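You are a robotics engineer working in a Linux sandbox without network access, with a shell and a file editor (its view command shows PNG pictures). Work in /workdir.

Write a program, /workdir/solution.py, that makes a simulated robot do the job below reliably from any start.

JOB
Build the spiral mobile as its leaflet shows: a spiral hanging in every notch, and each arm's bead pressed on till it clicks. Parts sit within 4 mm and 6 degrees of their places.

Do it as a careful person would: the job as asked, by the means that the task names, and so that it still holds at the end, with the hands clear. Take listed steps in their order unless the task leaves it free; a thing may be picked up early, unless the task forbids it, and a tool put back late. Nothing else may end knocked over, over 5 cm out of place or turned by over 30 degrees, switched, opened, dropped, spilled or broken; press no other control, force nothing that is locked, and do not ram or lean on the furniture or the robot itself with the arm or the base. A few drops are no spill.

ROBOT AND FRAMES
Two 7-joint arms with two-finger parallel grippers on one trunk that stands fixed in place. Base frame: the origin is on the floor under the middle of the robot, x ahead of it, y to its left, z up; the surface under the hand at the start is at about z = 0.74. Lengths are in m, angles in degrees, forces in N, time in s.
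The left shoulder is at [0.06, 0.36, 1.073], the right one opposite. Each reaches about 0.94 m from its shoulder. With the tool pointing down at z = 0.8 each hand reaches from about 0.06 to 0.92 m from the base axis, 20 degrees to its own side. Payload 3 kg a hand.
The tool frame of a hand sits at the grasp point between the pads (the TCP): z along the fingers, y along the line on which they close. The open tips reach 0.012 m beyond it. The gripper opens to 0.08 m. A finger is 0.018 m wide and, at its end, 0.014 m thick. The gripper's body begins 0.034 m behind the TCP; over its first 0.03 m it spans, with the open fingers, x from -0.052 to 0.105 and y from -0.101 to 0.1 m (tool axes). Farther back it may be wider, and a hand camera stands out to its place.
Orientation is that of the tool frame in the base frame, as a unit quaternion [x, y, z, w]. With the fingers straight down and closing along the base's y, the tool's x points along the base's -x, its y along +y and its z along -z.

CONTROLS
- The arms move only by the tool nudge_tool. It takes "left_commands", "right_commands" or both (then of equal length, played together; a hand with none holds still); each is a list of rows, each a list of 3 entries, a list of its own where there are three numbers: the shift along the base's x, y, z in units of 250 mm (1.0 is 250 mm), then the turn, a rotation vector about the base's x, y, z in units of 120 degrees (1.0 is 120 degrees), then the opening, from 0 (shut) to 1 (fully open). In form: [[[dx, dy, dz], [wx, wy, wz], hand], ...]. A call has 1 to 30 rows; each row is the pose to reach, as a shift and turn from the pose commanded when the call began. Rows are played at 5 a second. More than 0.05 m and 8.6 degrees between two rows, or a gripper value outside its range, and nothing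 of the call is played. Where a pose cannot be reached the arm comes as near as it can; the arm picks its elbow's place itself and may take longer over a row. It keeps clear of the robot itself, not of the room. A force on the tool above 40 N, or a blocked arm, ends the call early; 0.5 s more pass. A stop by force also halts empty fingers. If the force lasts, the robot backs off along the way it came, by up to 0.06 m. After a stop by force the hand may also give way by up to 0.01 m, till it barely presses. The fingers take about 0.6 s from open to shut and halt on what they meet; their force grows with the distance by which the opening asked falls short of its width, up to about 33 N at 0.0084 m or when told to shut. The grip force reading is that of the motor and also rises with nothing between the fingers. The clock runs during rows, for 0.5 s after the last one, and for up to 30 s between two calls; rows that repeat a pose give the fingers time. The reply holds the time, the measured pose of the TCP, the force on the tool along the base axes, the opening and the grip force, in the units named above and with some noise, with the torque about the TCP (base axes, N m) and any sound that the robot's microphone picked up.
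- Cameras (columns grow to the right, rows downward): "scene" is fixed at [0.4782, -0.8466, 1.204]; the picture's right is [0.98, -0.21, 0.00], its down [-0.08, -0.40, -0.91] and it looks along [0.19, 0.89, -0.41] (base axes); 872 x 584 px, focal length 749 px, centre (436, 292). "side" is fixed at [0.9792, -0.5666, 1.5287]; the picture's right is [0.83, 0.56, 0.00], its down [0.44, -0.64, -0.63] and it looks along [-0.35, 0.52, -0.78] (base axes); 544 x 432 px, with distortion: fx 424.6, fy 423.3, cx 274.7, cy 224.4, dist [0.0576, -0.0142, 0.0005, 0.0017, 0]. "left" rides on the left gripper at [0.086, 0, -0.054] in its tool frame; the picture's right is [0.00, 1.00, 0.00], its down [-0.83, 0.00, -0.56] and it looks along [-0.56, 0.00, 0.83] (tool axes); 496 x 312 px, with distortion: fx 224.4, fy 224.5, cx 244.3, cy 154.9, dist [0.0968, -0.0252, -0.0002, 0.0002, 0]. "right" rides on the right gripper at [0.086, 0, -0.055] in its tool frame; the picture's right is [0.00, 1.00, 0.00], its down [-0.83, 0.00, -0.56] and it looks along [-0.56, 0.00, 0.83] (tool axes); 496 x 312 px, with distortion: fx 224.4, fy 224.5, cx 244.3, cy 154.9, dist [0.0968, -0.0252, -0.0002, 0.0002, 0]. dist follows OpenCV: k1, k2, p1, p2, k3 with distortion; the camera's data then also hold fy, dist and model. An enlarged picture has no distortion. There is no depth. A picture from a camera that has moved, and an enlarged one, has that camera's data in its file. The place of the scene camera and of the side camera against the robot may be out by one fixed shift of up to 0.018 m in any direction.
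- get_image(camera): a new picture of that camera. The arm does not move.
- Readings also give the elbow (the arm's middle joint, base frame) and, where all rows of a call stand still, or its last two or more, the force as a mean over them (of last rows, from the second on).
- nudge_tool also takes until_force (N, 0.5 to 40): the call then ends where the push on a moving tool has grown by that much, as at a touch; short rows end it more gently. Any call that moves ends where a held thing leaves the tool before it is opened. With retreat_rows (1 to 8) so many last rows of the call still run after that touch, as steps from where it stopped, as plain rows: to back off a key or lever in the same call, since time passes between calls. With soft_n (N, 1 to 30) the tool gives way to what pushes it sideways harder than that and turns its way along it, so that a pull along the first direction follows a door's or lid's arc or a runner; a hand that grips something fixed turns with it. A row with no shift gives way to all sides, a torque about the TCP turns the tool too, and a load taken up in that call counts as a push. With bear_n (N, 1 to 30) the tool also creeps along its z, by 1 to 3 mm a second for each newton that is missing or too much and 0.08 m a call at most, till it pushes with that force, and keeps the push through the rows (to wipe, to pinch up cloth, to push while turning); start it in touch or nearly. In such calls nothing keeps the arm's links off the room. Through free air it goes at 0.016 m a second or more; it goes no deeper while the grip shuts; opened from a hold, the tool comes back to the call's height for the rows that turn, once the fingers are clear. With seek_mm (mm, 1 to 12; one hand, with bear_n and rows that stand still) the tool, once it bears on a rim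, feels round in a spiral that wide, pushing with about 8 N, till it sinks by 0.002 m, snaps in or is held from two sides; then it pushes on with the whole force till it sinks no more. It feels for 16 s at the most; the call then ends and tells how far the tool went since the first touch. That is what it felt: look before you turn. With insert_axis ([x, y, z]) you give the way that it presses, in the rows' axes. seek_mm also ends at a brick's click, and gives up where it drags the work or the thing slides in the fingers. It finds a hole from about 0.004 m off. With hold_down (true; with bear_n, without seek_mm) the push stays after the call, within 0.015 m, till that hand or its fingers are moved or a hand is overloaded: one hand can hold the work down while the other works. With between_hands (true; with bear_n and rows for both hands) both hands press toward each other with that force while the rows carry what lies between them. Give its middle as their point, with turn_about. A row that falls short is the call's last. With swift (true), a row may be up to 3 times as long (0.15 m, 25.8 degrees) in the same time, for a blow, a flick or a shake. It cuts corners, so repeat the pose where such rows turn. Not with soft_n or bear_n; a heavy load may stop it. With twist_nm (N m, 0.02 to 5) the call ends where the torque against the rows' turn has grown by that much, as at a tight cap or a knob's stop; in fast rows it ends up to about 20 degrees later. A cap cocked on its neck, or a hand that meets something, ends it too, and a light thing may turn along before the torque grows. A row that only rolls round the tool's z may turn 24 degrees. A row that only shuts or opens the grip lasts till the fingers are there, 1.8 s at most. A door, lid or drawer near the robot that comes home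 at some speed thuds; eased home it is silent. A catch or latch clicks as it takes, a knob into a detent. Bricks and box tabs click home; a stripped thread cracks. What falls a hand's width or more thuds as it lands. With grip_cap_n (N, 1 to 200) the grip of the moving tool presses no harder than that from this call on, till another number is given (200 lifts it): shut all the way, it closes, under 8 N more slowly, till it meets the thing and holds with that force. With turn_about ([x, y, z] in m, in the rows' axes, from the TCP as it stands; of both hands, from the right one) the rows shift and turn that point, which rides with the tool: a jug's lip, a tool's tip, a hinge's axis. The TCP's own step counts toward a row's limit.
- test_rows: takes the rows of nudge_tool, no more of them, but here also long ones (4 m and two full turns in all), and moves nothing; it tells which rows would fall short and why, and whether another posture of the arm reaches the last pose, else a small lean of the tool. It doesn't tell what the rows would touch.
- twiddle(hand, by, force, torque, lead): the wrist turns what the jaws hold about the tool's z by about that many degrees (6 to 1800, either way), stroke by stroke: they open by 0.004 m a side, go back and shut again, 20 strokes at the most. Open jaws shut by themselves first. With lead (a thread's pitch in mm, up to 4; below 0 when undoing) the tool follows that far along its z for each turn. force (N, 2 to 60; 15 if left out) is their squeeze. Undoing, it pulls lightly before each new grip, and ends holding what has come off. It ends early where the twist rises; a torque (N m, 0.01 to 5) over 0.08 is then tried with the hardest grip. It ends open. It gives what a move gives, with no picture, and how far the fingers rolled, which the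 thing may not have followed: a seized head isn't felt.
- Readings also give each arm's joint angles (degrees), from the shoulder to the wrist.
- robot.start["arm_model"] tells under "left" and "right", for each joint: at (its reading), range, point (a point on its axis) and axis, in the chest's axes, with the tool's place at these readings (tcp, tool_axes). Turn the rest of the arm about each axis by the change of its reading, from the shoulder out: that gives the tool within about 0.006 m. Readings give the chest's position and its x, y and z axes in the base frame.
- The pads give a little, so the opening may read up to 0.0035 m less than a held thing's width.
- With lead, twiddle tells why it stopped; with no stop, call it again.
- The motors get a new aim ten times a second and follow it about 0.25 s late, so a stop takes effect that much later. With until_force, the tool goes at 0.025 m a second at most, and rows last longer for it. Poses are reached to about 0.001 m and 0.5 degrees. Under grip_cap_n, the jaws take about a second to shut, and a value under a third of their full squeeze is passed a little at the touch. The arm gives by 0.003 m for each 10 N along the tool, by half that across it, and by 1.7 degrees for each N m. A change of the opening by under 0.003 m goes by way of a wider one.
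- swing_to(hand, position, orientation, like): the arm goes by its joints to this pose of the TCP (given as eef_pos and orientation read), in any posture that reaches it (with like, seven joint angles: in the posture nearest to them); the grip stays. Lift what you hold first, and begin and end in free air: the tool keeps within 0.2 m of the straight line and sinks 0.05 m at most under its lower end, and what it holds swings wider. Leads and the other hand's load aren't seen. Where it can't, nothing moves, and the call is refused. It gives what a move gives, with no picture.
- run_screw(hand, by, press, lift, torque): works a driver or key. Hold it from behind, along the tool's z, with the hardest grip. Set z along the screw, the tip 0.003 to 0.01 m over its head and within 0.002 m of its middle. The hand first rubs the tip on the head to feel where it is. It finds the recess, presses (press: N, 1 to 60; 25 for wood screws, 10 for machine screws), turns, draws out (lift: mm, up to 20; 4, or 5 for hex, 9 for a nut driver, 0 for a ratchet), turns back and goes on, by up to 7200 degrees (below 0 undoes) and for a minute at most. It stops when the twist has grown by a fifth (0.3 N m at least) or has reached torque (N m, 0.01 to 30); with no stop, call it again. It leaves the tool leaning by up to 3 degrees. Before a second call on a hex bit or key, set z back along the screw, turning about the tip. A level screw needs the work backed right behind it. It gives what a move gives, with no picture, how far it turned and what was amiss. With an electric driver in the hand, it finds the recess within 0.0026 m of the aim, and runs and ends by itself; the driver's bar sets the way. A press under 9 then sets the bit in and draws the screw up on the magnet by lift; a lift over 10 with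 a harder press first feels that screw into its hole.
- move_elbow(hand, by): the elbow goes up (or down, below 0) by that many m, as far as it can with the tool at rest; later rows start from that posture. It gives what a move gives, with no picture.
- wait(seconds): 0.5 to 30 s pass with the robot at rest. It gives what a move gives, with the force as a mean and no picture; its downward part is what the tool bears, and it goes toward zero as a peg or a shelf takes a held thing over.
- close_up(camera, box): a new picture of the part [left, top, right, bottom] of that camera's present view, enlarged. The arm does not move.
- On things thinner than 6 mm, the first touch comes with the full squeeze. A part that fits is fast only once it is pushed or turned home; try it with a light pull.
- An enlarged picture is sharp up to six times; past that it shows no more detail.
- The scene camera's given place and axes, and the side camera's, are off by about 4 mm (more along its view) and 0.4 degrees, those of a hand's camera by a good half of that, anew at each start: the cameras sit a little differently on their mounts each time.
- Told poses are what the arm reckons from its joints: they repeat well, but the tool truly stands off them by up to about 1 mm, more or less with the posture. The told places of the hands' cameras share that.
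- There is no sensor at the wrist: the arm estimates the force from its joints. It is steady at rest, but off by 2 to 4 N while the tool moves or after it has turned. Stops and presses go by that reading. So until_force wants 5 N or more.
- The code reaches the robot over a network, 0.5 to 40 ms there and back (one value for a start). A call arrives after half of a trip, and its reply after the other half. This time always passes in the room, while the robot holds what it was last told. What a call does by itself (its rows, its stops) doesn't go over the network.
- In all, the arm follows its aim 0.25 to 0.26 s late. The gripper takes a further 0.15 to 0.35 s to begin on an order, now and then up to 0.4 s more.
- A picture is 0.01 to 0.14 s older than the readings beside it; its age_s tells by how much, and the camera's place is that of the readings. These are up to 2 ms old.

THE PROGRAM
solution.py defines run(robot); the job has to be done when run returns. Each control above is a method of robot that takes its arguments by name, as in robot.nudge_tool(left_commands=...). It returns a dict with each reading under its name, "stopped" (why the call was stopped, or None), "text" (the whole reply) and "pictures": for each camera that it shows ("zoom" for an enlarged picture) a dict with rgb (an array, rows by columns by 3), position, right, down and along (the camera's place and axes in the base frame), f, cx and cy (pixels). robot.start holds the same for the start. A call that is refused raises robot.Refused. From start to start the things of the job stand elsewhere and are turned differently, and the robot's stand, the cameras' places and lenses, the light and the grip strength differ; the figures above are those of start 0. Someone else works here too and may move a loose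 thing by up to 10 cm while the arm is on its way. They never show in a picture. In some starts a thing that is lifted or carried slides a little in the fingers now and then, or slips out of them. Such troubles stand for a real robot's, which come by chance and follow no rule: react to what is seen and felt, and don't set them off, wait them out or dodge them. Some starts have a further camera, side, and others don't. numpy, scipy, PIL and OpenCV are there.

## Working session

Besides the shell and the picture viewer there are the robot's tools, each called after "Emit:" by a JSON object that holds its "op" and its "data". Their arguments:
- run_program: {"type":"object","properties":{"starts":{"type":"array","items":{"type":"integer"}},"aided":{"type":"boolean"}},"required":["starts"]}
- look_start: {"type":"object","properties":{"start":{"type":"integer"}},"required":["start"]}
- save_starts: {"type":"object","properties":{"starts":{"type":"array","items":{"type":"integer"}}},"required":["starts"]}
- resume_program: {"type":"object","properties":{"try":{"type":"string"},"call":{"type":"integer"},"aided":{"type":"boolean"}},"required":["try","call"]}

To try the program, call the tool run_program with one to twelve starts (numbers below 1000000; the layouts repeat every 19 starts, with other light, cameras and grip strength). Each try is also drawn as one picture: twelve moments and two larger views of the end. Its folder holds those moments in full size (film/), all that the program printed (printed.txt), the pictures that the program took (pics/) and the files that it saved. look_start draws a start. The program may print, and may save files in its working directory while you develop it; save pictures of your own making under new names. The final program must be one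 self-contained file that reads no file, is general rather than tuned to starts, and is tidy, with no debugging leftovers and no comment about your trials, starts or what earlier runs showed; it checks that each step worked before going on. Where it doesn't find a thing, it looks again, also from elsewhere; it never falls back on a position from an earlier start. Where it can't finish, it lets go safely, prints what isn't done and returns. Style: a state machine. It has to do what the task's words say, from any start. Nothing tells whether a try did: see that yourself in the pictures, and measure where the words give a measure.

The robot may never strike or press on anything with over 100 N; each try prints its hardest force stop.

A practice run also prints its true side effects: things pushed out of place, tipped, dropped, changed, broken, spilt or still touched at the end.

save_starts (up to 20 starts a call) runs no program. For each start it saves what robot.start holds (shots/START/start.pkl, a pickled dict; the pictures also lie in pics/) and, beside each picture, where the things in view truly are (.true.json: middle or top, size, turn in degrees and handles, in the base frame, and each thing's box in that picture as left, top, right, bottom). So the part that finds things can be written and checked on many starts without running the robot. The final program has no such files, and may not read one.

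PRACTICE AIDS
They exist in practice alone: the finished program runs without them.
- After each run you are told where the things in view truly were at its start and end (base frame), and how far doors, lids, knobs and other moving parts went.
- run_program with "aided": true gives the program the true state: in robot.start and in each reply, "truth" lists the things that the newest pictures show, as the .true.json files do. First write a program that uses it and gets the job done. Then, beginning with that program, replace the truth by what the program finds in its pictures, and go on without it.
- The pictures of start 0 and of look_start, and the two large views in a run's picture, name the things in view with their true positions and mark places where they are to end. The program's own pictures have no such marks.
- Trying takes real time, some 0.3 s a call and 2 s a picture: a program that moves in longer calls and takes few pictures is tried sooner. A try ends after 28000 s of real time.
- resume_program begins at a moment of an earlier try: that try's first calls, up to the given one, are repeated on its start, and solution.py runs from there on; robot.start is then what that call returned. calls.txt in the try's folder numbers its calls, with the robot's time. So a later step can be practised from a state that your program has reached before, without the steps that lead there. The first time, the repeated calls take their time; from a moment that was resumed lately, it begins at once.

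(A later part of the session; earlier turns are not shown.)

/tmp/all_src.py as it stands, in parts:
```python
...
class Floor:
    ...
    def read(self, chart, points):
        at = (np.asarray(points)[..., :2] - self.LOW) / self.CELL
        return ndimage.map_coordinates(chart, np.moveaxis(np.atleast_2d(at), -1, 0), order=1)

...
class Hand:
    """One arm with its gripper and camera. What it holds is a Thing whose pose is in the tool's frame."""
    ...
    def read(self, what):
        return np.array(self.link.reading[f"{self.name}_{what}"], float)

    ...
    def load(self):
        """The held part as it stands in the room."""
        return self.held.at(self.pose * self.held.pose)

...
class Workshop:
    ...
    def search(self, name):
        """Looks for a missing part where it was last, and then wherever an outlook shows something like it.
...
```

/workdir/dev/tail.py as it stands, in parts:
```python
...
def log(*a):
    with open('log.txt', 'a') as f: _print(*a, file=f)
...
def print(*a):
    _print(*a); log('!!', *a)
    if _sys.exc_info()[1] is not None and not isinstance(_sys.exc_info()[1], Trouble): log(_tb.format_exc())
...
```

View /workdir/runs/043_start92/film.png

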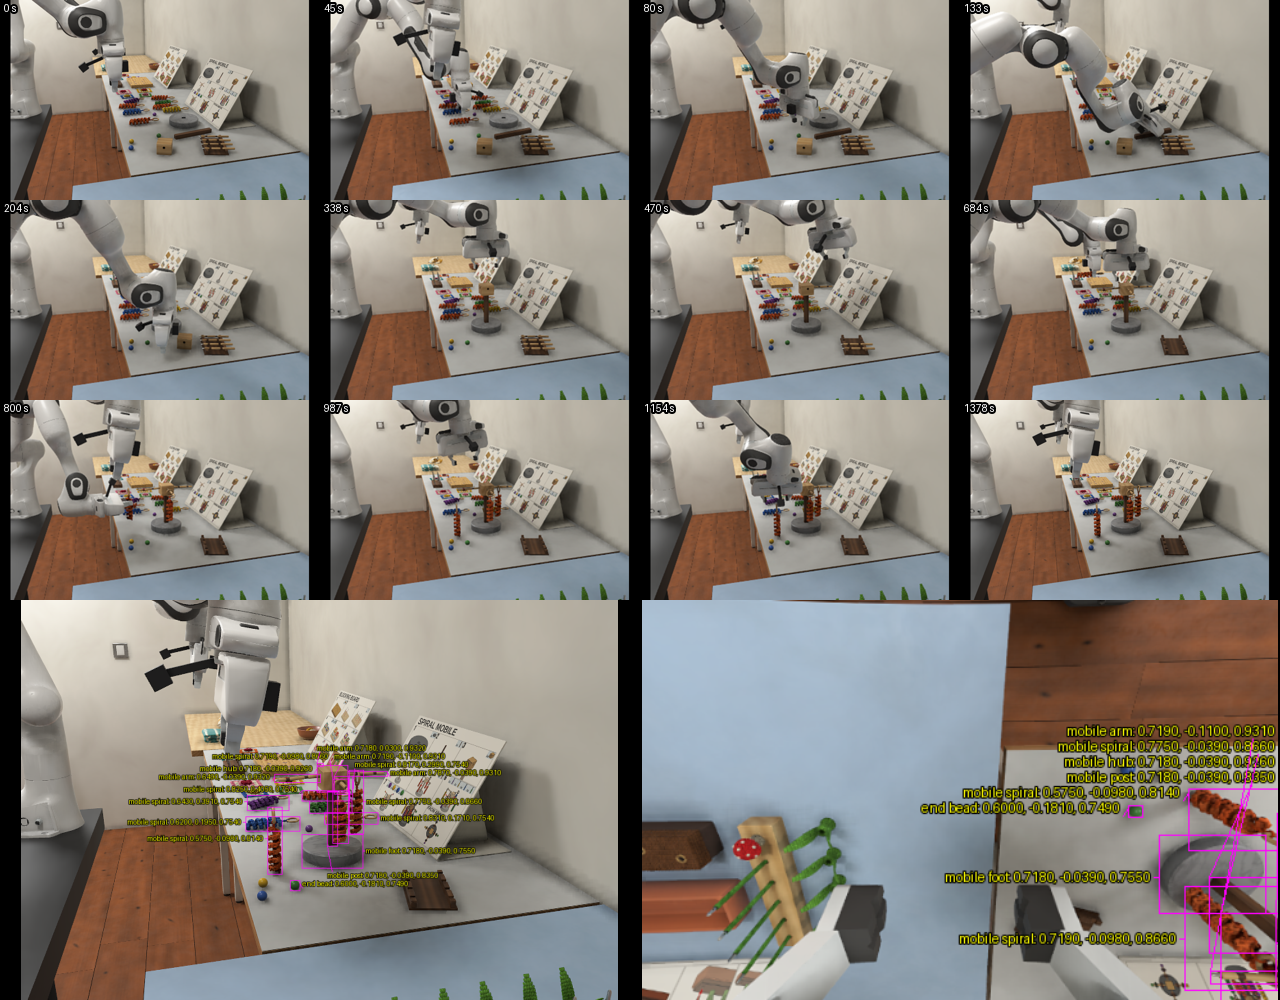

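```bash
cd /workdir && sed -n 586,625p runs/043_start92/log.txt | cut -c1-190; grep "EXAM" runs/043_start92/log.txt | cut -c1-200; grep "stopped in" runs/043_start92/log.txt | tail -16 | cut -c1-170
```

```text
[552] t=880 nudge l step<go<travel<travel p=[0.5427, 0.021, 0.9184] F=[-0.1, -0.3, -0.3] o=0.0272 q=[60, 24, -11, 135, -128, 73, -14]  
   fit 80 inspect<come_to_arm<hang<hang_inner sup=0.95 p=[0.5422 0.0213 0.9629] yaw=45.6 d=[-0.1 -0.   0.1] r=[ 0.  -0.8 -0. ] 
[555] t=882 nudge l step<go<view_arm<come_to_arm p=[0.5424, -0.0993, 0.9181] F=[-0.4, 0.4, -0.8] o=0.0277 q=[64, 34, -7, 117, -118, 72, -24]  
   fit 81 view_arm<come_to_arm<hang<hang_inner sup=0.86 p=[ 0.5882 -0.0387  0.9302] yaw=-0.5 d=[0.6 0.4 2.2] r=[-0.   0.5 -0.3] 
[557] t=883 nudge l step<go<come_to_arm<hang p=[0.5377, -0.0838, 0.9182] F=[0.4, 0.1, -0.1] o=0.0 q=[64, 32, -7, 120, -118, 72, -23] stopped in row 3 (left hand): the held thing left the too
[558] t=885 nudge l grip<step<go<come_to_arm p=[0.5378, -0.0848, 0.9181] F=[0.1, -0.4, -0.8] o=0.0461 q=[64, 32, -7, 120, -119, 72, -23]  
!! SLIP the orange spiral slipped out of the left hand step<go<come_to_arm<hang [ 0.5378 -0.0848  0.9181]
   trouble in hang_inner the orange spiral slipped out of the left hand
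!! Trouble with the inner spirals: the orange spiral slipped out of the left hand.
== search ['orange spiral'] real=774
[559] t=886 nudge l step<travel<travel<visit p=[0.5381, -0.085, 0.9775] F=[0.5, -0.5, -0.8] o=0.0461 q=[63, 24, -8, 122, -118, 70, -28]  
[560] t=888 swing l swing_to<swing<cross_to<travel p=[0.5815, 0.3239, 1.0419] F=[-0.9, -1.3, 1.1] o=0.0461 q=[27, 3, -6, 127, -60, 73, -21]  
[561] t=890 swing l swing_to<swing<cross_to<travel p=[0.4596, 0.4703, 1.1003] F=[0.2, -2.2, 1.4] o=0.0461 q=[-13, -19, -1, 132, -3, 76, -13]  
[562] t=894 swing r swing_to<swing<cross_to<travel p=[0.5274, -0.2962, 1.0003] F=[-1.5, -2.5, -1.7] o=0.08 q=[6, -9, 2, 142, -1, 44, -97]  
[563] t=896 swing r swing_to<swing<cross_to<travel p=[0.4807, -0.1163, 0.9253] F=[-1.7, -4.7, -1.4] o=0.08 q=[23, -1, 7, 151, 0, 11, -180]  
[566] t=898 swing r swing_to<swing<cross_to<travel p=[0.5842, -0.084, 1.0597] F=[-0.7, -3.1, -1.8] o=0.08 q=[22, 0, 6, 127, -1, 32, -167]  
[567] t=900 swing r swing_to<swing<cross_to<travel p=[0.6507, -0.0835, 0.9949] F=[-1.4, -4.7, -1.8] o=0.08 q=[25, 20, 1, 104, -2, 52, -153]  
[569] t=903 swing r swing_to<swing<cross_to<travel p=[0.5798, -0.0694, 1.0467] F=[-2.9, -3.0, -0.1] o=0.08 q=[33, 5, -4, 118, 2, 48, -63]  
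[570] t=906 swing r swing_to<swing<cross_to<travel p=[0.478, -0.0838, 0.8978] F=[-1.1, 1.8, 0.7] o=0.08 q=[33, 10, 0, 132, 6, 44, 28]  
   EXAM 82 orange spiral views=3: [ 0.565 -0.098  0.814] yaw=2 askew=87 roll=-2
== hang_inner [2] real=789
== roll ['orange spiral'] real=789
== relay ['orange spiral'] real=789
== take ['right', 'orange spiral', False] real=791
[572] t=910 swing r swing_to<swing<cross_to<travel p=[0.5473, -0.0939, 1.0367] F=[-3.3, 1.4, -1.4] o=0.08 q=[32, -4, -3, 134, -15, 31, 42]  
[573] t=911 swing r swing_to<swing<cross_to<travel p=[0.5643, -0.0982, 0.9909] F=[-2.1, 0.6, -1.0] o=0.08 q=[30, 2, -4, 136, -36, 19, 57]  
[574] t=915 nudge r step<go<travel<travel p=[0.5642, -0.0981, 0.9103] F=[-0.2, -0.9, 0.2] o=0.08 q=[32, 13, -9, 135, -54, 10, 74]  
   fit 83 close_in<take<relay<free sup=0.76 p=[ 0.5673 -0.0978  0.8694] yaw=2.4 d=[-1.  -0.   0.3] r=[-0.2 -0.3 -0. ] 
[577] t=917 nudge r grip<take<relay<free p=[0.5642, -0.0983, 0.9104] F=[0.4, -0.9, -0.2] o=0.0461 q=[32, 13, -9, 135, -54, 10, 74]  
[578] t=918 nudge r step<go<take<relay p=[0.5644, -0.0983, 0.8594] F=[0.8, 1.1, 1.4] o=0.0461 q=[37, 21, -15, 131, -67, 5, 88]  
[579] t=920 nudge r step<go<take<relay p=[0.5646, -0.0976, 0.8267] F=[-0.1, -1.7, 0.2] o=0.0461 q=[44, 28, -23, 128, -74, 1, 97] stopped in row 2 (right hand): the force on the tool changed 
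[580] t=921 nudge r step<go<leaving<take p=[0.5632, -0.0987, 0.8495] F=[-0.9, -2.0, -0.6] o=0.0461 q=[41, 23, -19, 131, -68, 3, 90]  
   trouble in take the fingers met something above the orange spiral
   trouble in relay the fingers met something above the orange spiral
   trouble in hang_inner the fingers met something above the orange spiral
!! Trouble with the inner spirals: the fingers met something above the orange spiral.
== search ['orange spiral'] real=799
[581] t=922 nudge r grip<examine<search<recover p=[0.5631, -0.0987, 0.8497] F=[-1.5, -2.4, -0.5] o=0.08 q=[41, 23, -20, 131, -68, 3, 90]  
[582] t=925 nudge r step<travel<travel<examine p=[0.5634, -0.0987, 0.9897] F=[0.7, -2.7, -2.4] o=0.08 q=[32, 2, -5, 137, -37, 18, 57]  
[583] t=928 swing r swing_to<swing<cross_to<travel p=[0.5349, -0.1088, 0.9566] F=[-0.8, -5.5, -1.6] o=0.08 q=[26, 2, 1, 142, -19, 15, -61]  
   EXAM 7 hub views=3: 
   EXAM 8 hub views=3: [ 0.739 -0.235  0.76 ] yaw=65 askew=2
   EXAM 62 orange spiral views=3: [0.596 0.119 0.752] yaw=3 askew=1 roll=0
   EXAM 82 orange spiral views=3: [ 0.565 -0.098  0.814] yaw=2 askew=87 roll=-2
   EXAM 84 orange spiral views=3: [ 0.565 -0.097  0.814] yaw=-2 askew=83 roll=4
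   EXAM 86 orange spiral views=3: [ 0.568 -0.099  0.813] yaw=-2 askew=83 roll=-5
   EXAM 88 orange spiral views=3: [ 0.568 -0.1    0.813] yaw=7 askew=84 roll=-13
   EXAM 92 orange spiral views=3: [ 0.582 -0.1    0.814] yaw=-180 askew=82 roll=-6
   EXAM 95 orange spiral views=3: [ 0.582 -0.1    0.814] yaw=178 askew=82 roll=-5
   EXAM 99 orange spiral views=3: [ 0.582 -0.099  0.813] yaw=180 askew=82 roll=-6
[167] t=318 nudge r step<lower_home<set_hub p=[0.7205, -0.039, 0.9331] F=[0.0, 1.3, 0.7] o=0.0558 q=[24, 41, 2, 79, 0, 60, 44] stopped in row 12 (right hand): the force o
[388] t=623 nudge l step<go<lay_down<put_back p=[0.6116, 0.1196, 0.7698] F=[0.3, 0.6, 0.9] o=0.0266 q=[24, 37, 0, 114, 0, 29, -153] stopped in row 5 (left hand): the forc
[557] t=883 nudge l step<go<come_to_arm<hang p=[0.5377, -0.0838, 0.9182] F=[0.4, 0.1, -0.1] o=0.0 q=[64, 32, -7, 120, -118, 72, -23] stopped in row 3 (left hand): the hel
[579] t=920 nudge r step<go<take<relay p=[0.5646, -0.0976, 0.8267] F=[-0.1, -1.7, 0.2] o=0.0461 q=[44, 28, -23, 128, -74, 1, 97] stopped in row 2 (right hand): the force 
[605] t=964 nudge l step<go<take<relay p=[0.5682, -0.0993, 0.8271] F=[-0.2, -0.6, 1.6] o=0.0461 q=[53, 38, -13, 109, -41, 14, 76] stopped in row 3 (left hand): the force 
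[633] t=1008 nudge r step<go<take<relay p=[0.5661, -0.0996, 0.8342] F=[-1.7, -0.6, 1.8] o=0.0461 q=[68, 31, -33, 136, 24, -5, 18] stopped in row 2 (right hand): the force
[672] t=1066 nudge r step<go<take<relay p=[0.5747, -0.1021, 0.8499] F=[0.5, 1.1, 1.4] o=0.0461 q=[16, 23, 10, 127, 55, 23, -106] stopped in row 2 (right hand): the force 
[705] t=1113 nudge r step<go<take<relay p=[0.5746, -0.1003, 0.8508] F=[-0.2, -0.8, 1.4] o=0.0461 q=[18, 23, 8, 127, 55, 24, -106] stopped in row 2 (right hand): the force
[742] t=1164 nudge r step<go<take<relay p=[0.5748, -0.0997, 0.8507] F=[-1.8, -0.8, 1.4] o=0.0461 q=[15, 23, 9, 126, 51, 28, -110] stopped in row 2 (right hand): the force
[774] t=1213 nudge r step<go<take<relay p=[0.5777, -0.0993, 0.8508] F=[1.0, -2.1, 5.1] o=0.0461 q=[15, 23, 10, 126, 53, 24, -107] stopped in row 2 (right hand): the force
[783] t=1230 nudge r step<go<take<relay p=[0.5769, -0.0996, 0.8499] F=[0.4, -2.3, 4.9] o=0.0461 q=[15, 24, 9, 124, 48, 30, -112] stopped in row 2 (right hand): the force 
[811] t=1280 nudge r step<go<take<relay p=[0.5768, -0.1011, 0.8496] F=[-0.8, -1.1, 0.9] o=0.0461 q=[17, 23, 10, 128, 57, 20, -103] stopped in row 2 (right hand): the forc
[832] t=1314 nudge r step<go<take<relay p=[0.5769, -0.1012, 0.8494] F=[0.7, 0.8, 5.3] o=0.0461 q=[14, 24, 10, 126, 50, 27, -109] stopped in row 2 (right hand): the force 
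[843] t=1333 nudge r step<go<take<relay p=[0.5772, -0.1018, 0.8482] F=[0.4, -1.1, 1.0] o=0.0461 q=[17, 24, 7, 125, 51, 30, -111] stopped in row 2 (right hand): the force 
[864] t=1359 nudge r step<go<take<relay p=[0.5777, -0.0997, 0.8501] F=[1.7, -2.3, 3.5] o=0.0461 q=[18, 23, 8, 126, 54, 25, -108] stopped in row 2 (right hand): the force 
[874] t=1373 nudge r step<go<take<relay p=[0.5779, -0.0991, 0.8503] F=[2.0, -0.4, 4.1] o=0.0461 q=[18, 23, 11, 128, 62, 15, -100] stopped in row 2 (right hand): the force
```

```bash
cd /workdir && for s in 87 91 89; do echo "--- $s"; grep -n "SLIP\|EXAM" runs/043_start$s/log.txt | cut -c1-190 | head -26; done; echo; grep -h "SLIP" runs/04[23]_start*/log.txt runs/03[789]_start*/log.txt | cut -c12-160 | sort | head -60
```

```text
--- 87
420:!! SLIP the orange spiral slipped out of the left hand step<go<leaving<take [0.7169 0.281  0.8039]
432:   EXAM 70 orange spiral views=3: [0.715 0.28  0.753] yaw=-5 askew=1 roll=-1
1073:!! SLIP the purple bead slipped out of the left hand step<go<leaving<take [ 0.5211 -0.2855  0.8041]
1087:   EXAM 145 purple bead views=3: [ 0.532 -0.312  0.748] yaw=120 askew=130
1104:   EXAM 147 purple bead views=3: [ 0.533 -0.312  0.748] yaw=108 askew=125
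1121:   EXAM 149 purple bead views=3: [ 0.532 -0.313  0.75 ] yaw=114 askew=130
1147:   EXAM 151 purple bead views=3: [ 0.506 -0.294  0.748] yaw=-180 askew=0
1168:!! SLIP the purple bead slipped out of the left hand glide<cross_to<travel<travel [0.5029 0.0103 0.9816]
1184:   EXAM 153 purple bead views=3: 
1257:   EXAM 154 purple bead views=3: 
1345:   EXAM 157 purple bead views=3: 
--- 91
647:!! SLIP the purple spiral slipped out of the left hand step<go<leaving<take [0.5186 0.4374 0.8032]
659:   EXAM 94 purple spiral views=3: [0.512 0.436 0.757] yaw=9 askew=3 roll=-1
689:!! SLIP the purple spiral slipped out of the left hand glide<cross_to<travel<travel [0.488  0.3585 0.9629]
700:   EXAM 98 purple spiral views=3: [0.497 0.415 0.757] yaw=3 askew=3 roll=-1
790:!! SLIP the yellow spiral slipped out of the left hand glide<cross_to<travel<travel [0.591  0.3232 0.9607]
801:   EXAM 109 yellow spiral views=3: 
807:   EXAM 110 yellow spiral views=3: [0.625 0.41  0.755] yaw=10 askew=0 roll=-45
827:   EXAM 111 yellow spiral views=3: [0.628 0.395 0.754] yaw=10 askew=0 roll=0
1061:!! SLIP the green bead slipped out of the left hand glide<cross_to<travel<travel [0.4548 0.4604 1.0824]
1076:   EXAM 137 green bead views=3: 
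1083:   EXAM 138 green bead views=3: 
1090:   EXAM 139 green bead views=3: 
1098:   EXAM 140 green bead views=3: 
1108:   EXAM 141 green bead views=3: 
1118:   EXAM 142 green bead views=3: 
1124:   EXAM 143 green bead views=3: 
1137:   EXAM 144 green bead views=3: 
1144:   EXAM 145 green bead views=3: 
1154:   EXAM 146 green bead views=3: 
1160:   EXAM 147 green bead views=3: 
1166:   EXAM 148 green bead views=3: 
1172:   EXAM 149 green bead views=3: 
1179:   EXAM 150 green bead views=3: 
1185:   EXAM 151 green bead views=3: 
1193:   EXAM 152 green bead views=3: 
1222:   EXAM 153 green bead views=3: 
--- 89
663:!! SLIP the blue spiral slipped out of the left hand step<go<leaving<take [0.6205 0.2954 0.8038]
675:   EXAM 93 blue spiral views=3: [0.611 0.295 0.753] yaw=4 askew=0 roll=-1
747:   EXAM 102 green spiral views=3: [0.904 0.354 0.753] yaw=10 askew=1 roll=1
764:   EXAM 104 green spiral views=3: [0.903 0.354 0.753] yaw=10 askew=1 roll=0
781:   EXAM 106 green spiral views=3: [0.903 0.354 0.754] yaw=10 askew=0 roll=1
798:   EXAM 108 green spiral views=3: [0.904 0.354 0.753] yaw=10 askew=1 roll=0
815:   EXAM 110 green spiral views=3: [0.903 0.354 0.753] yaw=10 askew=0 roll=0
832:   EXAM 112 green spiral views=3: [0.903 0.354 0.754] yaw=10 askew=1 roll=1
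849:   EXAM 114 green spiral views=3: [0.903 0.354 0.753] yaw=10 askew=1 roll=2
866:   EXAM 116 green spiral views=3: [0.903 0.354 0.754] yaw=10 askew=1 roll=-1
883:   EXAM 118 green spiral views=3: [0.903 0.354 0.754] yaw=10 askew=1 roll=1
900:   EXAM 120 green spiral views=3: [0.903 0.354 0.754] yaw=10 askew=0 roll=1
917:   EXAM 122 green spiral views=3: [0.903 0.354 0.754] yaw=10 askew=0 roll=1
934:   EXAM 124 green spiral views=3: [0.903 0.354 0.754] yaw=10 askew=0 roll=0
951:   EXAM 126 green spiral views=3: [0.903 0.354 0.754] yaw=10 askew=1 roll=1
968:   EXAM 128 green spiral views=3: [0.903 0.354 0.753] yaw=10 askew=1 roll=0
985:   EXAM 130 green spiral views=3: [0.903 0.354 0.753] yaw=10 askew=1 roll=1
1002:   EXAM 132 green spiral views=3: [0.903 0.354 0.754] yaw=10 askew=1 roll=1
1019:   EXAM 134 green spiral views=3: [0.903 0.354 0.754] yaw=10 askew=0 roll=0
1036:   EXAM 136 green spiral views=3: [0.903 0.354 0.753] yaw=10 askew=1 roll=1
1053:   EXAM 138 green spiral views=3: [0.903 0.354 0.754] yaw=10 askew=1 roll=-0
1070:   EXAM 140 green spiral views=3: [0.903 0.354 0.754] yaw=10 askew=1 roll=1
1087:   EXAM 142 green spiral views=3: [0.903 0.354 0.754] yaw=10 askew=0 roll=1
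1104:   EXAM 144 green spiral views=3: [0.904 0.354 0.754] yaw=10 askew=1 roll=0
1121:   EXAM 146 green spiral views=3: [0.903 0.354 0.754] yaw=10 askew=0 roll=1
1138:   EXAM 148 green spiral views=3: [0.904 0.354 0.754] yaw=10 askew=0 roll=0

 blue bead slipped out of the left hand glide<cross_to<travel<travel [0.4999 0.2602 0.9399]
 blue bead slipped out of the left hand step<travel<travel<park [0.4536 0.0524 0.9292]
 blue bead slipped out of the left hand swing_to<glide<cross_to<travel [0.5124 0.2458 0.9243]
 blue spiral slipped out of the left hand glide<cross_to<travel<travel [ 0.4578 -0.0157  0.919 ]
 blue spiral slipped out of the left hand step<go<leaving<take [0.6205 0.2954 0.8038]
 green bead slipped out of the left hand glide<cross_to<travel<travel [0.4548 0.4604 1.0824]
 green bead slipped out of the left hand glide<cross_to<travel<travel [0.4607 0.1798 0.9397]
 green bead slipped out of the right hand step<go<lay_down<relay [ 0.4812 -0.3001  0.7695]
 green spiral slipped out of the left hand glide<cross_to<travel<travel [0.5708 0.2157 0.9606]
 green spiral slipped out of the left hand glide<cross_to<travel<travel [0.6687 0.1685 0.9212]
 hub slipped out of the right hand step<go<leaving<take [ 0.5028 -0.334   0.8211]
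 hub slipped out of the right hand step<travel<travel<set_hub [ 0.5684 -0.2161  0.9274]
 orange spiral slipped out of the left hand step<go<come_to_arm<hang [ 0.5378 -0.0848  0.9181]
 orange spiral slipped out of the left hand step<go<leaving<take [0.6188 0.2541 0.8034]
 orange spiral slipped out of the left hand step<go<leaving<take [0.7169 0.281  0.8039]
 orange spiral slipped out of the left hand step<go<leaving<take [0.8188 0.3387 0.804 ]
 orange spiral slipped out of the left hand step<travel<travel<come_to_arm [0.5426 0.1472 0.9243]
 orange spiral slipped out of the left hand step<travel<travel<come_to_arm [0.789  0.2758 0.9504]
 orange spiral slipped out of the left hand swing_to<glide<cross_to<travel [0.5029 0.1072 0.96  ]
 post slipped out of the right hand glide<cross_to<travel<travel [ 0.6504 -0.1489  0.907 ]
 post slipped out of the right hand step<go<leaving<take [ 0.732  -0.136   0.8048]
 purple bead slipped out of the left hand glide<cross_to<travel<travel [0.5029 0.0103 0.9816]
 purple bead slipped out of the left hand glide<cross_to<travel<travel [0.5294 0.1479 0.9406]
 purple bead slipped out of the left hand step<go<come_to_arm<press_bead [0.5012 0.0022 0.9193]
 purple bead slipped out of the left hand step<go<leaving<take [ 0.5211 -0.2855  0.8041]
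 purple spiral slipped out of the left hand glide<cross_to<travel<travel [0.488  0.3585 0.9629]
 purple spiral slipped out of the left hand step<go<leaving<take [0.5186 0.4374 0.8032]
 yellow spiral slipped out of the left hand glide<cross_to<travel<travel [0.591  0.3232 0.9607]
 yellow spiral slipped out of the left hand step<go<leaving<take [0.7721 0.218  0.805 ]
```

```bash
cd /workdir && cat > dev/drops.py <<'EOF'
import glob,re,numpy as np
for d in sorted(glob.glob('/workdir/runs/0[2-9]*_start*')):
    try: L=open(d+'/log.txt').read().split('\n')
    except Exception: continue
    for i,l in enumerate(L):
        m=re.match(r'!! SLIP the (\w+ bead) .*hand (\S+) \[(.*)\]',l)
        if not m: continue
        p=np.array(m[3].split(),float); f=None
        for k in L[i+1:]:
            e=re.match(r'   EXAM \d+ '+m[1]+r' views=\d: \[(.*?)\]',k)
            if e: f=np.array(e[1].split(),float); break
            if k.startswith('!! SLIP'): break
        q=re.search(r'q=(\[.*?\])',L[i-1])
        print(d[14:],m[1][:3],m[2][:28],p.round(3),'->',None if f is None else (f-p)[:2].round(3),q and q[1])
EOF
python3 dev/drops.py; sed -n 1150,1168p runs/043_start87/log.txt | cut -c1-175; sed -n 1045,1061p runs/043_start91/log.txt | cut -c1-175
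```

```text
033_start22 blu step<press<press_on<_press_o [ 0.538 -0.048  0.933] -> [-0.048  0.567] [67, 29, -13, 126, -121, 74, -19]
034_start24 yel glide<cross_to<travel<travel [0.504 0.14  0.951] -> [-0.015 -0.034] [26, -2, 0, 145, 18, 26, -50]
036_start29 gre step<go<lay_down<put_back [ 0.619 -0.16   0.798] -> [0.002 0.   ] [41, 60, 3, 66, -4, 55, -135]
039_start66 gre step<go<lay_down<relay [ 0.481 -0.3    0.77 ] -> [-0.001  0.   ] [7, 21, 1, 149, 0, 11, -172]
039_start68 blu glide<cross_to<travel<travel [0.5  0.26 0.94] -> [ 0.113 -0.193] [11, -7, 1, 152, 25, 28, -70]
042_start69 pur step<go<come_to_arm<press_be [0.501 0.002 0.919] -> [-0.041  0.077] [61, 22, -6, 137, -121, 77, -16]
042_start74 blu step<travel<travel<park [0.454 0.052 0.929] -> [-0.001  0.001] [31, 4, 7, 137, -1, 39, -171]
042_start75 blu swing_to<glide<cross_to<trav [0.512 0.246 0.924] -> [-0.043 -0.029] [37, 4, -6, 155, -118, 66, -15]
042_start75 pur glide<cross_to<travel<travel [0.529 0.148 0.941] -> [0.231 0.428] [28, 5, -4, 134, 0, 41, 25]
043_start85 gre glide<cross_to<travel<travel [0.461 0.18  0.94 ] -> [0.107 0.033] [30, -9, -6, 155, 21, 23, -55]
043_start87 pur step<go<leaving<take [ 0.521 -0.286  0.804] -> [ 0.011 -0.027] [53, 61, 2, 64, -1, 47, -5]
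043_start87 pur glide<cross_to<travel<travel [0.503 0.01  0.982] -> None [39, 7, -2, 125, 8, 45, -59]
043_start91 gre glide<cross_to<travel<travel [0.455 0.46  1.082] -> None [-18, -16, 15, 134, -24, 79, -21]
[1063] t=1592 swing r swing_to<swing<cross_to<travel p=[0.4603, -0.4704, 1.1006] F=[-2.6, -5.6, 0.3] o=0.08 q=[-13, -18, -1, 132, -3, 76, -14]  
[1064] t=1595 nudge l grip<take<fetch<press_bead p=[0.4608, 0.4698, 1.0995] F=[-5.9, -0.5, 3.0] o=0.0796 q=[-14, -18, -1, 132, -3, 76, -13]  
[1065] t=1597 swing l swing_to<swing<cross_to<travel p=[0.5177, 0.4136, 1.1773] F=[-4.0, -1.1, 1.8] o=0.0796 q=[-5, -20, -1, 124, -2, 73, -16]  
[1066] t=1598 swing l swing_to<swing<cross_to<travel p=[0.6554, 0.1342, 1.1461] F=[-1.8, -0.1, 0.6] o=0.0796 q=[20, 8, 1, 99, 1, 64, -25]  
[1067] t=1600 swing l swing_to<swing<cross_to<travel p=[0.5884, -0.2154, 1.0469] F=[2.0, -0.4, -1.5] o=0.0796 q=[45, 37, 2, 73, 3, 56, -34]  
[1068] t=1601 swing l swing_to<swing<cross_to<travel p=[0.5057, -0.2932, 0.8649] F=[2.0, 0.5, 0.0] o=0.0796 q=[54, 55, 1, 65, 5, 53, -38]  
   fit 152 close_in<take<fetch<press_bead sup=0.99 p=[ 0.5064 -0.2918  0.7478] yaw=-180.0 d=[-0.8 -1.8  0. ] r=[0. 0. 0.] 
[1071] t=1603 nudge l grip<take<fetch<press_bead p=[0.5053, -0.293, 0.8641] F=[1.5, 0.0, 0.8] o=0.0396 q=[54, 55, 1, 65, 5, 53, -38]  
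[1072] t=1604 nudge l step<go<take<fetch p=[0.5065, -0.2922, 0.8148] F=[0.6, 0.1, 0.6] o=0.0396 q=[54, 60, 1, 64, 5, 49, -38]  
[1073] t=1607 nudge l step<go<take<fetch p=[0.5063, -0.292, 0.7549] F=[0.8, -0.6, 0.0] o=0.0396 q=[54, 68, 2, 60, 5, 46, -39]  
[1074] t=1610 nudge l grip<take<fetch<press_bead p=[0.5064, -0.292, 0.7548] F=[0.5, -0.7, -0.2] o=0.0196 q=[54, 68, 2, 60, 5, 46, -39]  
[1075] t=1612 nudge l grip<take<fetch<press_bead p=[0.5064, -0.292, 0.7548] F=[0.4, -0.6, -0.1] o=0.0188 q=[54, 68, 2, 60, 5, 46, -39]  
[1076] t=1613 nudge l step<go<leaving<take p=[0.5065, -0.2922, 0.804] F=[1.2, -0.8, -1.0] o=0.0188 q=[54, 62, 2, 63, 4, 49, -38]  
== turn_to [-90] real=1382
[1077] t=1616 nudge l step<travel<travel<park p=[0.5061, -0.2922, 0.9446] F=[0.6, -1.0, -1.7] o=0.0188 q=[53, 50, 2, 63, 3, 61, -37]  
[1078] t=1621 nudge l glide<cross_to<travel<travel p=[0.5024, -0.1252, 0.9918] F=[0.9, -1.7, -1.1] o=0.0188 q=[47, 20, 0, 104, 6, 50, -48]  
[1079] t=1623 nudge l glide<cross_to<travel<travel p=[0.5027, 0.0106, 0.9812] F=[0.2, -0.2, -0.1] o=0.0 q=[39, 7, -2, 124, 8, 45, -59] stopped in row 9 (left hand): the held t
[1080] t=1624 nudge l grip<glide<cross_to<travel p=[0.5029, 0.0103, 0.9816] F=[1.1, -1.6, -1.2] o=0.036 q=[39, 7, -2, 125, 8, 45, -59]  
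!! SLIP the purple bead slipped out of the left hand glide<cross_to<travel<travel [0.5029 0.0103 0.9816]
== turn_to [180] real=1261
[980] t=1480 nudge l step<travel<travel<visit p=[0.54, 0.1596, 1.063] F=[0.4, -1.0, -2.5] o=0.019 q=[13, -4, 10, 125, 1, 59, -188]  
[981] t=1483 nudge l glide<cross_to<travel<travel p=[0.5199, 0.2874, 1.0729] F=[0.6, -0.8, -1.5] o=0.019 q=[4, -13, 5, 132, 0, 63, -146]  
[982] t=1486 nudge l glide<cross_to<travel<travel p=[0.4997, 0.3783, 1.082] F=[-0.5, -1.6, -1.6] o=0.019 q=[-6, -16, 4, 134, -2, 67, -104]  
[983] t=1488 nudge l glide<cross_to<travel<travel p=[0.4806, 0.436, 1.09] F=[3.0, -1.6, -2.6] o=0.019 q=[-14, -18, 4, 134, -2, 71, -63]  
[984] t=1491 nudge l glide<cross_to<travel<travel p=[0.4598, 0.4698, 1.0999] F=[4.1, -2.9, -4.2] o=0.019 q=[-22, -19, 7, 133, 0, 76, -15]  
[985] t=1494 swing r swing_to<swing<cross_to<travel p=[0.6373, -0.2683, 1.0969] F=[-0.9, 0.6, 1.3] o=0.0801 q=[8, 8, 1, 103, -2, 73, -80]  
[986] t=1496 swing r swing_to<swing<cross_to<travel p=[0.6691, 0.034, 1.032] F=[-1.5, -1.6, -3.5] o=0.0801 q=[31, 35, 2, 74, -1, 71, -147]  
   fit 136 fit_hub<view_hub<grip_hub<holding_hub sup=0.93 p=[0.6695 0.0346 0.9258] yaw=179.9 d=[-0.7 -1.  -0.1] r=[-0.5  0.2 -0.1] 
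[988] t=1497 nudge r grip<grip_hub<holding_hub<press_bead p=[0.6691, 0.0339, 1.0321] F=[-1.1, -1.0, -3.5] o=0.0699 q=[31, 35, 2, 74, -1, 71, -147]  
[989] t=1498 nudge r step<go<grip_hub<holding_hub p=[0.6699, 0.0345, 0.9765] F=[-0.8, 0.2, -0.6] o=0.0699 q=[31, 37, 2, 78, -2, 65, -146]  
[990] t=1500 nudge r step<go<grip_hub<holding_hub p=[0.6697, 0.0345, 0.9519] F=[0.1, -1.2, 0.6] o=0.0699 q=[31, 38, 3, 80, -2, 61, -146]  
[991] t=1502 nudge r grip<grip_hub<holding_hub<press_bead p=[0.6697, 0.0344, 0.9519] F=[0.2, -1.5, -0.7] o=0.0554 q=[31, 38, 2, 80, -2, 61, -146]  
[992] t=1502 nudge r step<grip_hub<holding_hub<press_bead p=[0.6691, 0.0331, 0.9518] F=[-0.6, -2.4, 0.5] o=0.0554 q=[31, 38, 3, 81, -2, 61, -146]  
[993] t=1505 nudge l glide<cross_to<travel<travel p=[0.455, 0.4604, 1.0822] F=[0.7, -2.0, -2.0] o=0.0 q=[-18, -16, 15, 134, -25, 80, -21] stopped in row 9 (left hand): the hel
[994] t=1506 nudge l grip<glide<cross_to<travel p=[0.4548, 0.4604, 1.0824] F=[1.0, -1.6, -2.7] o=0.0359 q=[-18, -16, 15, 134, -24, 79, -21]  
!! SLIP the green bead slipped out of the left hand glide<cross_to<travel<travel [0.4548 0.4604 1.0824]
```

```bash
cd /workdir && cat dev/maps.py | head -30 | cut -c1-200; python3 - <<'EOF'
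import pickle,glob,numpy as np
from scipy import ndimage
exec(open('/workdir/dev/lib.py').read())
for w in range(19):
    d=pickle.load(open(f'/workdir/dev/worlds/{w}.pkl','rb')); b=d['bare'].reshape(150,280)
    xs=0.3+0.005*np.argmax(b[:,120:170].mean(1)>0.3)
    ys=np.flatnonzero(b[int((xs-0.3)/.005)+4:int((xs-0.3)/.005)+30].mean(0)>0.3)*0.005-0.7
    print(w,'front',round(xs,3),'y',ys.min().round(2),ys.max().round(2),'leaf',np.round(d['leaflet'][0][:2],2),'beads',[tuple(np.round(p[:2],2).tolist()) for k,p,R,c,m in d['things'] if k=='bead'])
EOF
```

```text
def mapimg(things,edge=None,text='',extra=(),sc=330):
    im=np.full((int(.72*sc),int(1.1*sc),3),235,'u1'); px=lambda p:(int((.58-p[1])*sc),int((1.08-p[0])*sc))
    C={'orange':(0,120,255),'yellow':(0,210,230),'green':(0,160,0),'blue':(220,80,0),'purple':(160,0,130)}
    for x in np.arange(.4,1.05,.1): cv2.line(im,px((x,.6)),px((x,-.6)),(215,215,215),1)
    for y in np.arange(-.5,.55,.1): cv2.line(im,px((.3,y)),px((1.1,y)),(215,215,215) if abs(y)>.01 else (170,170,170),1)
    for sg in(1,-1): cv2.circle(im,px((.06,.36*sg)),int(.775*sc),(150,150,255),1)
    if edge: cv2.line(im,px((edge,.6)),px((edge,-.6)),(0,0,0),1)
    for t in things:
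        P=t.pose
        if t.kind=='foot': cv2.circle(im,px(P.p),int(.07*sc),(120,120,120),-1)
        if t.kind=='post': cv2.line(im,px(P(Z*.089)),px(P(-Z*.089)),(30,50,90),int(.018*sc))
        if t.kind=='hub': cv2.fillConvexPoly(im,np.array([px(P(.0396*heading(a))) for a in(45,135,225,315)]),(110,170,210))
        if t.kind=='arm': cv2.line(im,px(P.p),px(P(X*.121)),(60,110,160),2)
        if t.kind=='spiral': cv2.line(im,px(P(-X*.04)),px(P(-X*.12)),C[t.colour],int(.028*sc)); cv2.circle(im,px(P.p),int(.015*sc),(60,110,160),1)
        if t.kind=='bead': cv2.circle(im,px(P.p),int(.012*sc),C[t.colour],-1)
        if t.kind=='leaflet': cv2.polylines(im,[np.array([px(P(q)) for q in((0,.21,0),(0,-.21,0),(.15,-.21,0),(.15,.21,0))])],True,(0,0,0),1)
    for p,r,col in extra: cv2.circle(im,px(p),int(r*sc),col,1)
    cv2.putText(im,text,(3,14),0,.5,(0,0,0),1); im[:,-1]=0; im[-1]=0
    return im
def layout(s):
    L=pickle.load(open('/workdir/dev/layouts.pkl','rb'))[s]
    return [Thing(k,Pose(p,R),c) for k,p,R,c in L['things']],L['edge']
0 front 0.43 y -0.45 0.7 leaf [ 0.92 -0.03] beads [(0.61, -0.23), (0.88, -0.23), (0.62, -0.32), (0.61, 0.0)]
1 front 0.45 y -0.5 0.7 leaf [ 0.88 -0.09] beads [(0.57, -0.01), (0.54, -0.39), (0.5, -0.41), (0.53, -0.31)]
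2 front 0.5 y -0.4 0.7 leaf [ 0.9  -0.02] beads [(0.66, -0.28), (0.58, -0.11), (0.58, -0.0), (0.57, 0.06)]
3 front 0.4 y -0.4 0.7 leaf [ 0.81 -0.02] beads [(0.76, 0.05), (0.77, -0.09), (0.5, 0.06), (0.58, -0.2)]
4 front 0.405 y -0.35 0.7 leaf [0.88 0.14] beads [(0.82, 0.15), (0.82, -0.12), (0.54, 0.11), (0.49, 0.1)]
5 front 0.4 y -0.35 0.7 leaf [0.8  0.16] beads [(0.56, 0.06), (0.69, 0.17), (0.49, 0.03), (0.71, -0.05)]
6 front 0.385 y -0.3 0.7 leaf [0.82 0.1 ] beads [(0.74, 0.13), (0.47, 0.09), (0.46, 0.19), (0.46, -0.12)]
7 front 0.4 y -0.35 0.7 leaf [0.82 0.13] beads [(0.61, -0.29), (0.51, 0.0), (0.46, 0.1), (0.58, -0.23)]
8 front 0.41 y -0.35 0.7 leaf [0.87 0.01] beads [(0.81, -0.08), (0.61, -0.14), (0.51, 0.03), (0.55, 0.01)]
9 front 0.4 y -0.45 0.7 leaf [0.83 0.  ] beads [(0.48, -0.4), (0.63, -0.12), (0.52, -0.18), (0.59, -0.14)]
10 front 0.43 y -0.45 0.7 leaf [0.92 0.05] beads [(0.68, -0.25), (0.55, 0.01), (0.63, -0.05), (0.69, -0.04)]
11 front 0.4 y -0.35 0.7 leaf [0.81 0.07] beads [(0.55, 0.09), (0.49, 0.03), (0.52, -0.29), (0.59, -0.04)]
12 front 0.405 y -0.35 0.7 leaf [0.86 0.15] beads [(0.52, 0.08), (0.55, -0.08), (0.51, -0.09), (0.5, -0.17)]
13 front 0.43 y -0.35 0.7 leaf [0.93 0.06] beads [(0.55, 0.06), (0.61, 0.04), (0.57, -0.05), (0.61, -0.08)]
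14 front 0.4 y -0.35 0.7 leaf [0.81 0.07] beads [(0.45, 0.05), (0.64, 0.15), (0.51, -0.29), (0.42, 0.11)]
15 front 0.4 y -0.35 0.7 leaf [ 0.81 -0.02] beads [(0.61, -0.15), (0.57, 0.11), (0.48, -0.01), (0.49, -0.09)]
16 front 0.43 y -0.4 0.7 leaf [0.93 0.07] beads [(0.66, -0.13), (0.53, -0.21), (0.54, -0.15), (0.71, 0.14)]
17 front 0.4 y -0.45 0.7 leaf [0.82 0.05] beads [(0.77, -0.39), (0.45, 0.05), (0.48, -0.19), (0.5, -0.24)]
18 front 0.45 y -0.35 0.7 leaf [0.88 0.04] beads [(0.66, 0.14), (0.62, 0.03), (0.66, -0.03), (0.51, 0.01)]
```

```bash
cd /workdir
sed -n 726,764p runs/043_start89/log.txt | cut -c1-185; grep -n "stopped in\|STOP\|stopped" runs/043_start91/log.txt | grep -v "held thing\|as much as was asked" | cut -c1-330
```

```text
   ring off 0.7/-1
[685] t=1004 nudge l step<go<true_up<hang p=[0.5052, 0.004, 0.9197] F=[0.0, -1.7, 1.1] o=0.0461 q=[60, 22, -6, 137, -124, 76, -16]  
== hang_outer [0] real=835
== relay ['green spiral'] real=835
== take ['left', 'green spiral', False] real=835
[686] t=1006 nudge l grip<take<relay<free p=[0.5052, 0.0036, 0.9197] F=[-0.1, -1.7, 1.3] o=0.08 q=[60, 22, -6, 137, -124, 76, -16]  
[687] t=1008 swing l swing_to<swing<cross_to<travel p=[0.578, 0.0327, 1.1127] F=[-0.3, 0.8, 0.8] o=0.08 q=[55, 7, -7, 128, -109, 75, -34]  
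[688] t=1011 swing l swing_to<swing<cross_to<travel p=[0.7123, 0.1719, 1.0956] F=[1.0, -0.2, -2.7] o=0.08 q=[30, 20, -2, 98, -63, 70, -92]  
[689] t=1013 swing l swing_to<swing<cross_to<travel p=[0.8282, 0.292, 1.1152] F=[0.7, -1.7, -5.0] o=0.08 q=[6, 34, 4, 68, -18, 65, -150]  
[690] t=1014 swing l swing_to<swing<cross_to<travel p=[0.8378, 0.3424, 0.8647] F=[1.0, 0.0, -5.0] o=0.08 q=[-2, 58, 5, 60, -5, 63, -168]  
   fit 101 close_in<take<relay<free sup=0.00 p=[0.9582 0.3633 0.754 ] yaw=9.4 d=[0. 0. 0.] r=[ 0.  0. -0.] 
   trouble in take the green spiral isn't where it was seen
   trouble in relay the green spiral isn't where it was seen
   trouble in hang_outer the green spiral isn't where it was seen
!! Trouble with the outer spirals: the green spiral isn't where it was seen.
== search ['green spiral'] real=841
[693] t=1016 swing l swing_to<swing<cross_to<travel p=[0.8372, 0.3544, 0.9263] F=[0.7, -0.8, -5.1] o=0.08 q=[-5, 42, 7, 85, -8, 36, -176]  
[696] t=1020 swing l swing_to<swing<cross_to<travel p=[0.8241, 0.3908, 0.8987] F=[3.0, 3.0, -3.8] o=0.08 q=[-15, 42, 12, 91, 37, 29, -56]  
[697] t=1024 swing l swing_to<swing<cross_to<travel p=[0.7941, 0.4573, 0.8624] F=[7.2, 5.7, -1.2] o=0.08 q=[-21, 42, 14, 97, 82, 23, 62]  
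[699] t=1026 swing l swing_to<swing<cross_to<travel p=[0.8366, 0.3221, 0.9439] F=[8.4, 4.9, -2.1] o=0.08 q=[-9, 43, 8, 80, 44, 49, 62]  
[700] t=1028 swing l swing_to<swing<cross_to<travel p=[0.8032, 0.2831, 0.9897] F=[5.6, 4.9, -0.6] o=0.08 q=[6, 45, -2, 63, 9, 76, 61]  
   EXAM 102 green spiral views=3: [0.904 0.354 0.753] yaw=10 askew=1 roll=1
== hang_outer [0] real=853
== relay ['green spiral'] real=853
== take ['left', 'green spiral', False] real=854
[702] t=1034 swing l swing_to<swing<cross_to<travel p=[0.8246, 0.3134, 0.9267] F=[2.3, 0.6, -4.3] o=0.08 q=[3, 51, 0, 61, 4, 70, -54]  
[703] t=1037 swing l swing_to<swing<cross_to<travel p=[0.8392, 0.3443, 0.8638] F=[-0.8, 0.6, -5.6] o=0.08 q=[-2, 58, 6, 59, -6, 63, -167]  
   fit 103 close_in<take<relay<free sup=0.00 p=[0.9594 0.364  0.7537] yaw=9.7 d=[-0. -0.  0.] r=[ 0.  0. -0.] 
   trouble in take the green spiral isn't where it was seen
   trouble in relay the green spiral isn't where it was seen
   trouble in hang_outer the green spiral isn't where it was seen
!! Trouble with the outer spirals: the green spiral isn't where it was seen.
== search ['green spiral'] real=859
[706] t=1039 swing l swing_to<swing<cross_to<travel p=[0.8378, 0.3553, 0.9254] F=[0.6, 0.0, -5.8] o=0.08 q=[-5, 42, 7, 84, -7, 36, -176]  
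[709] t=1043 swing l swing_to<swing<cross_to<travel p=[0.8254, 0.3933, 0.8982] F=[3.2, 2.8, -4.0] o=0.08 q=[-14, 42, 11, 90, 37, 29, -57]  
[710] t=1046 swing l swing_to<swing<cross_to<travel p=[0.7947, 0.4584, 0.8622] F=[7.6, 4.5, -1.2] o=0.08 q=[-22, 42, 15, 96, 83, 23, 62]  
[712] t=1048 swing l swing_to<swing<cross_to<travel p=[0.8388, 0.3228, 0.944] F=[6.3, 5.4, -2.0] o=0.08 q=[-10, 44, 9, 80, 44, 49, 62]  
[713] t=1050 swing l swing_to<swing<cross_to<travel p=[0.8047, 0.2835, 0.9901] F=[5.8, 4.0, -0.6] o=0.08 q=[5, 45, -2, 62, 9, 77, 61]  
   EXAM 104 green spiral views=3: [0.903 0.354 0.753] yaw=10 askew=1 roll=0
1126:[1083] t=1647 swing r swing_to<swing<cross_to<travel p=[0.5546, -0.6855, 0.9052] F=[-1.1, 2.2, 2.1] o=0.0796 q=[-36, 28, 4, 102, -2, 66, -50] stopped (right hand): the force on the tool passed its limit at 67 N (the readings are fro ['stopped (right hand): the force on the tool passed its limit at 67 N (the readings are fro
1127:   trouble in search the right hand was stopped on its way
1128:!! Trouble with finding a part again: the right hand was stopped on its way.
1402:[1464] t=2254 swing r swing_to<swing<cross_to<travel p=[0.557, -0.6829, 0.9059] F=[1.5, 2.2, 2.3] o=0.0798 q=[-36, 28, 4, 102, -2, 66, -49] stopped (right hand): the force on the tool passed its limit at 58 N (the readings are fro ['stopped (right hand): the force on the tool passed its limit at 58 N (the readings are from 
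1403:   trouble in search the right hand was stopped on its way
1404:   trouble in press_bead the right hand was stopped on its way
1405:!! Trouble with the beads: the right hand was stopped on its way.
```

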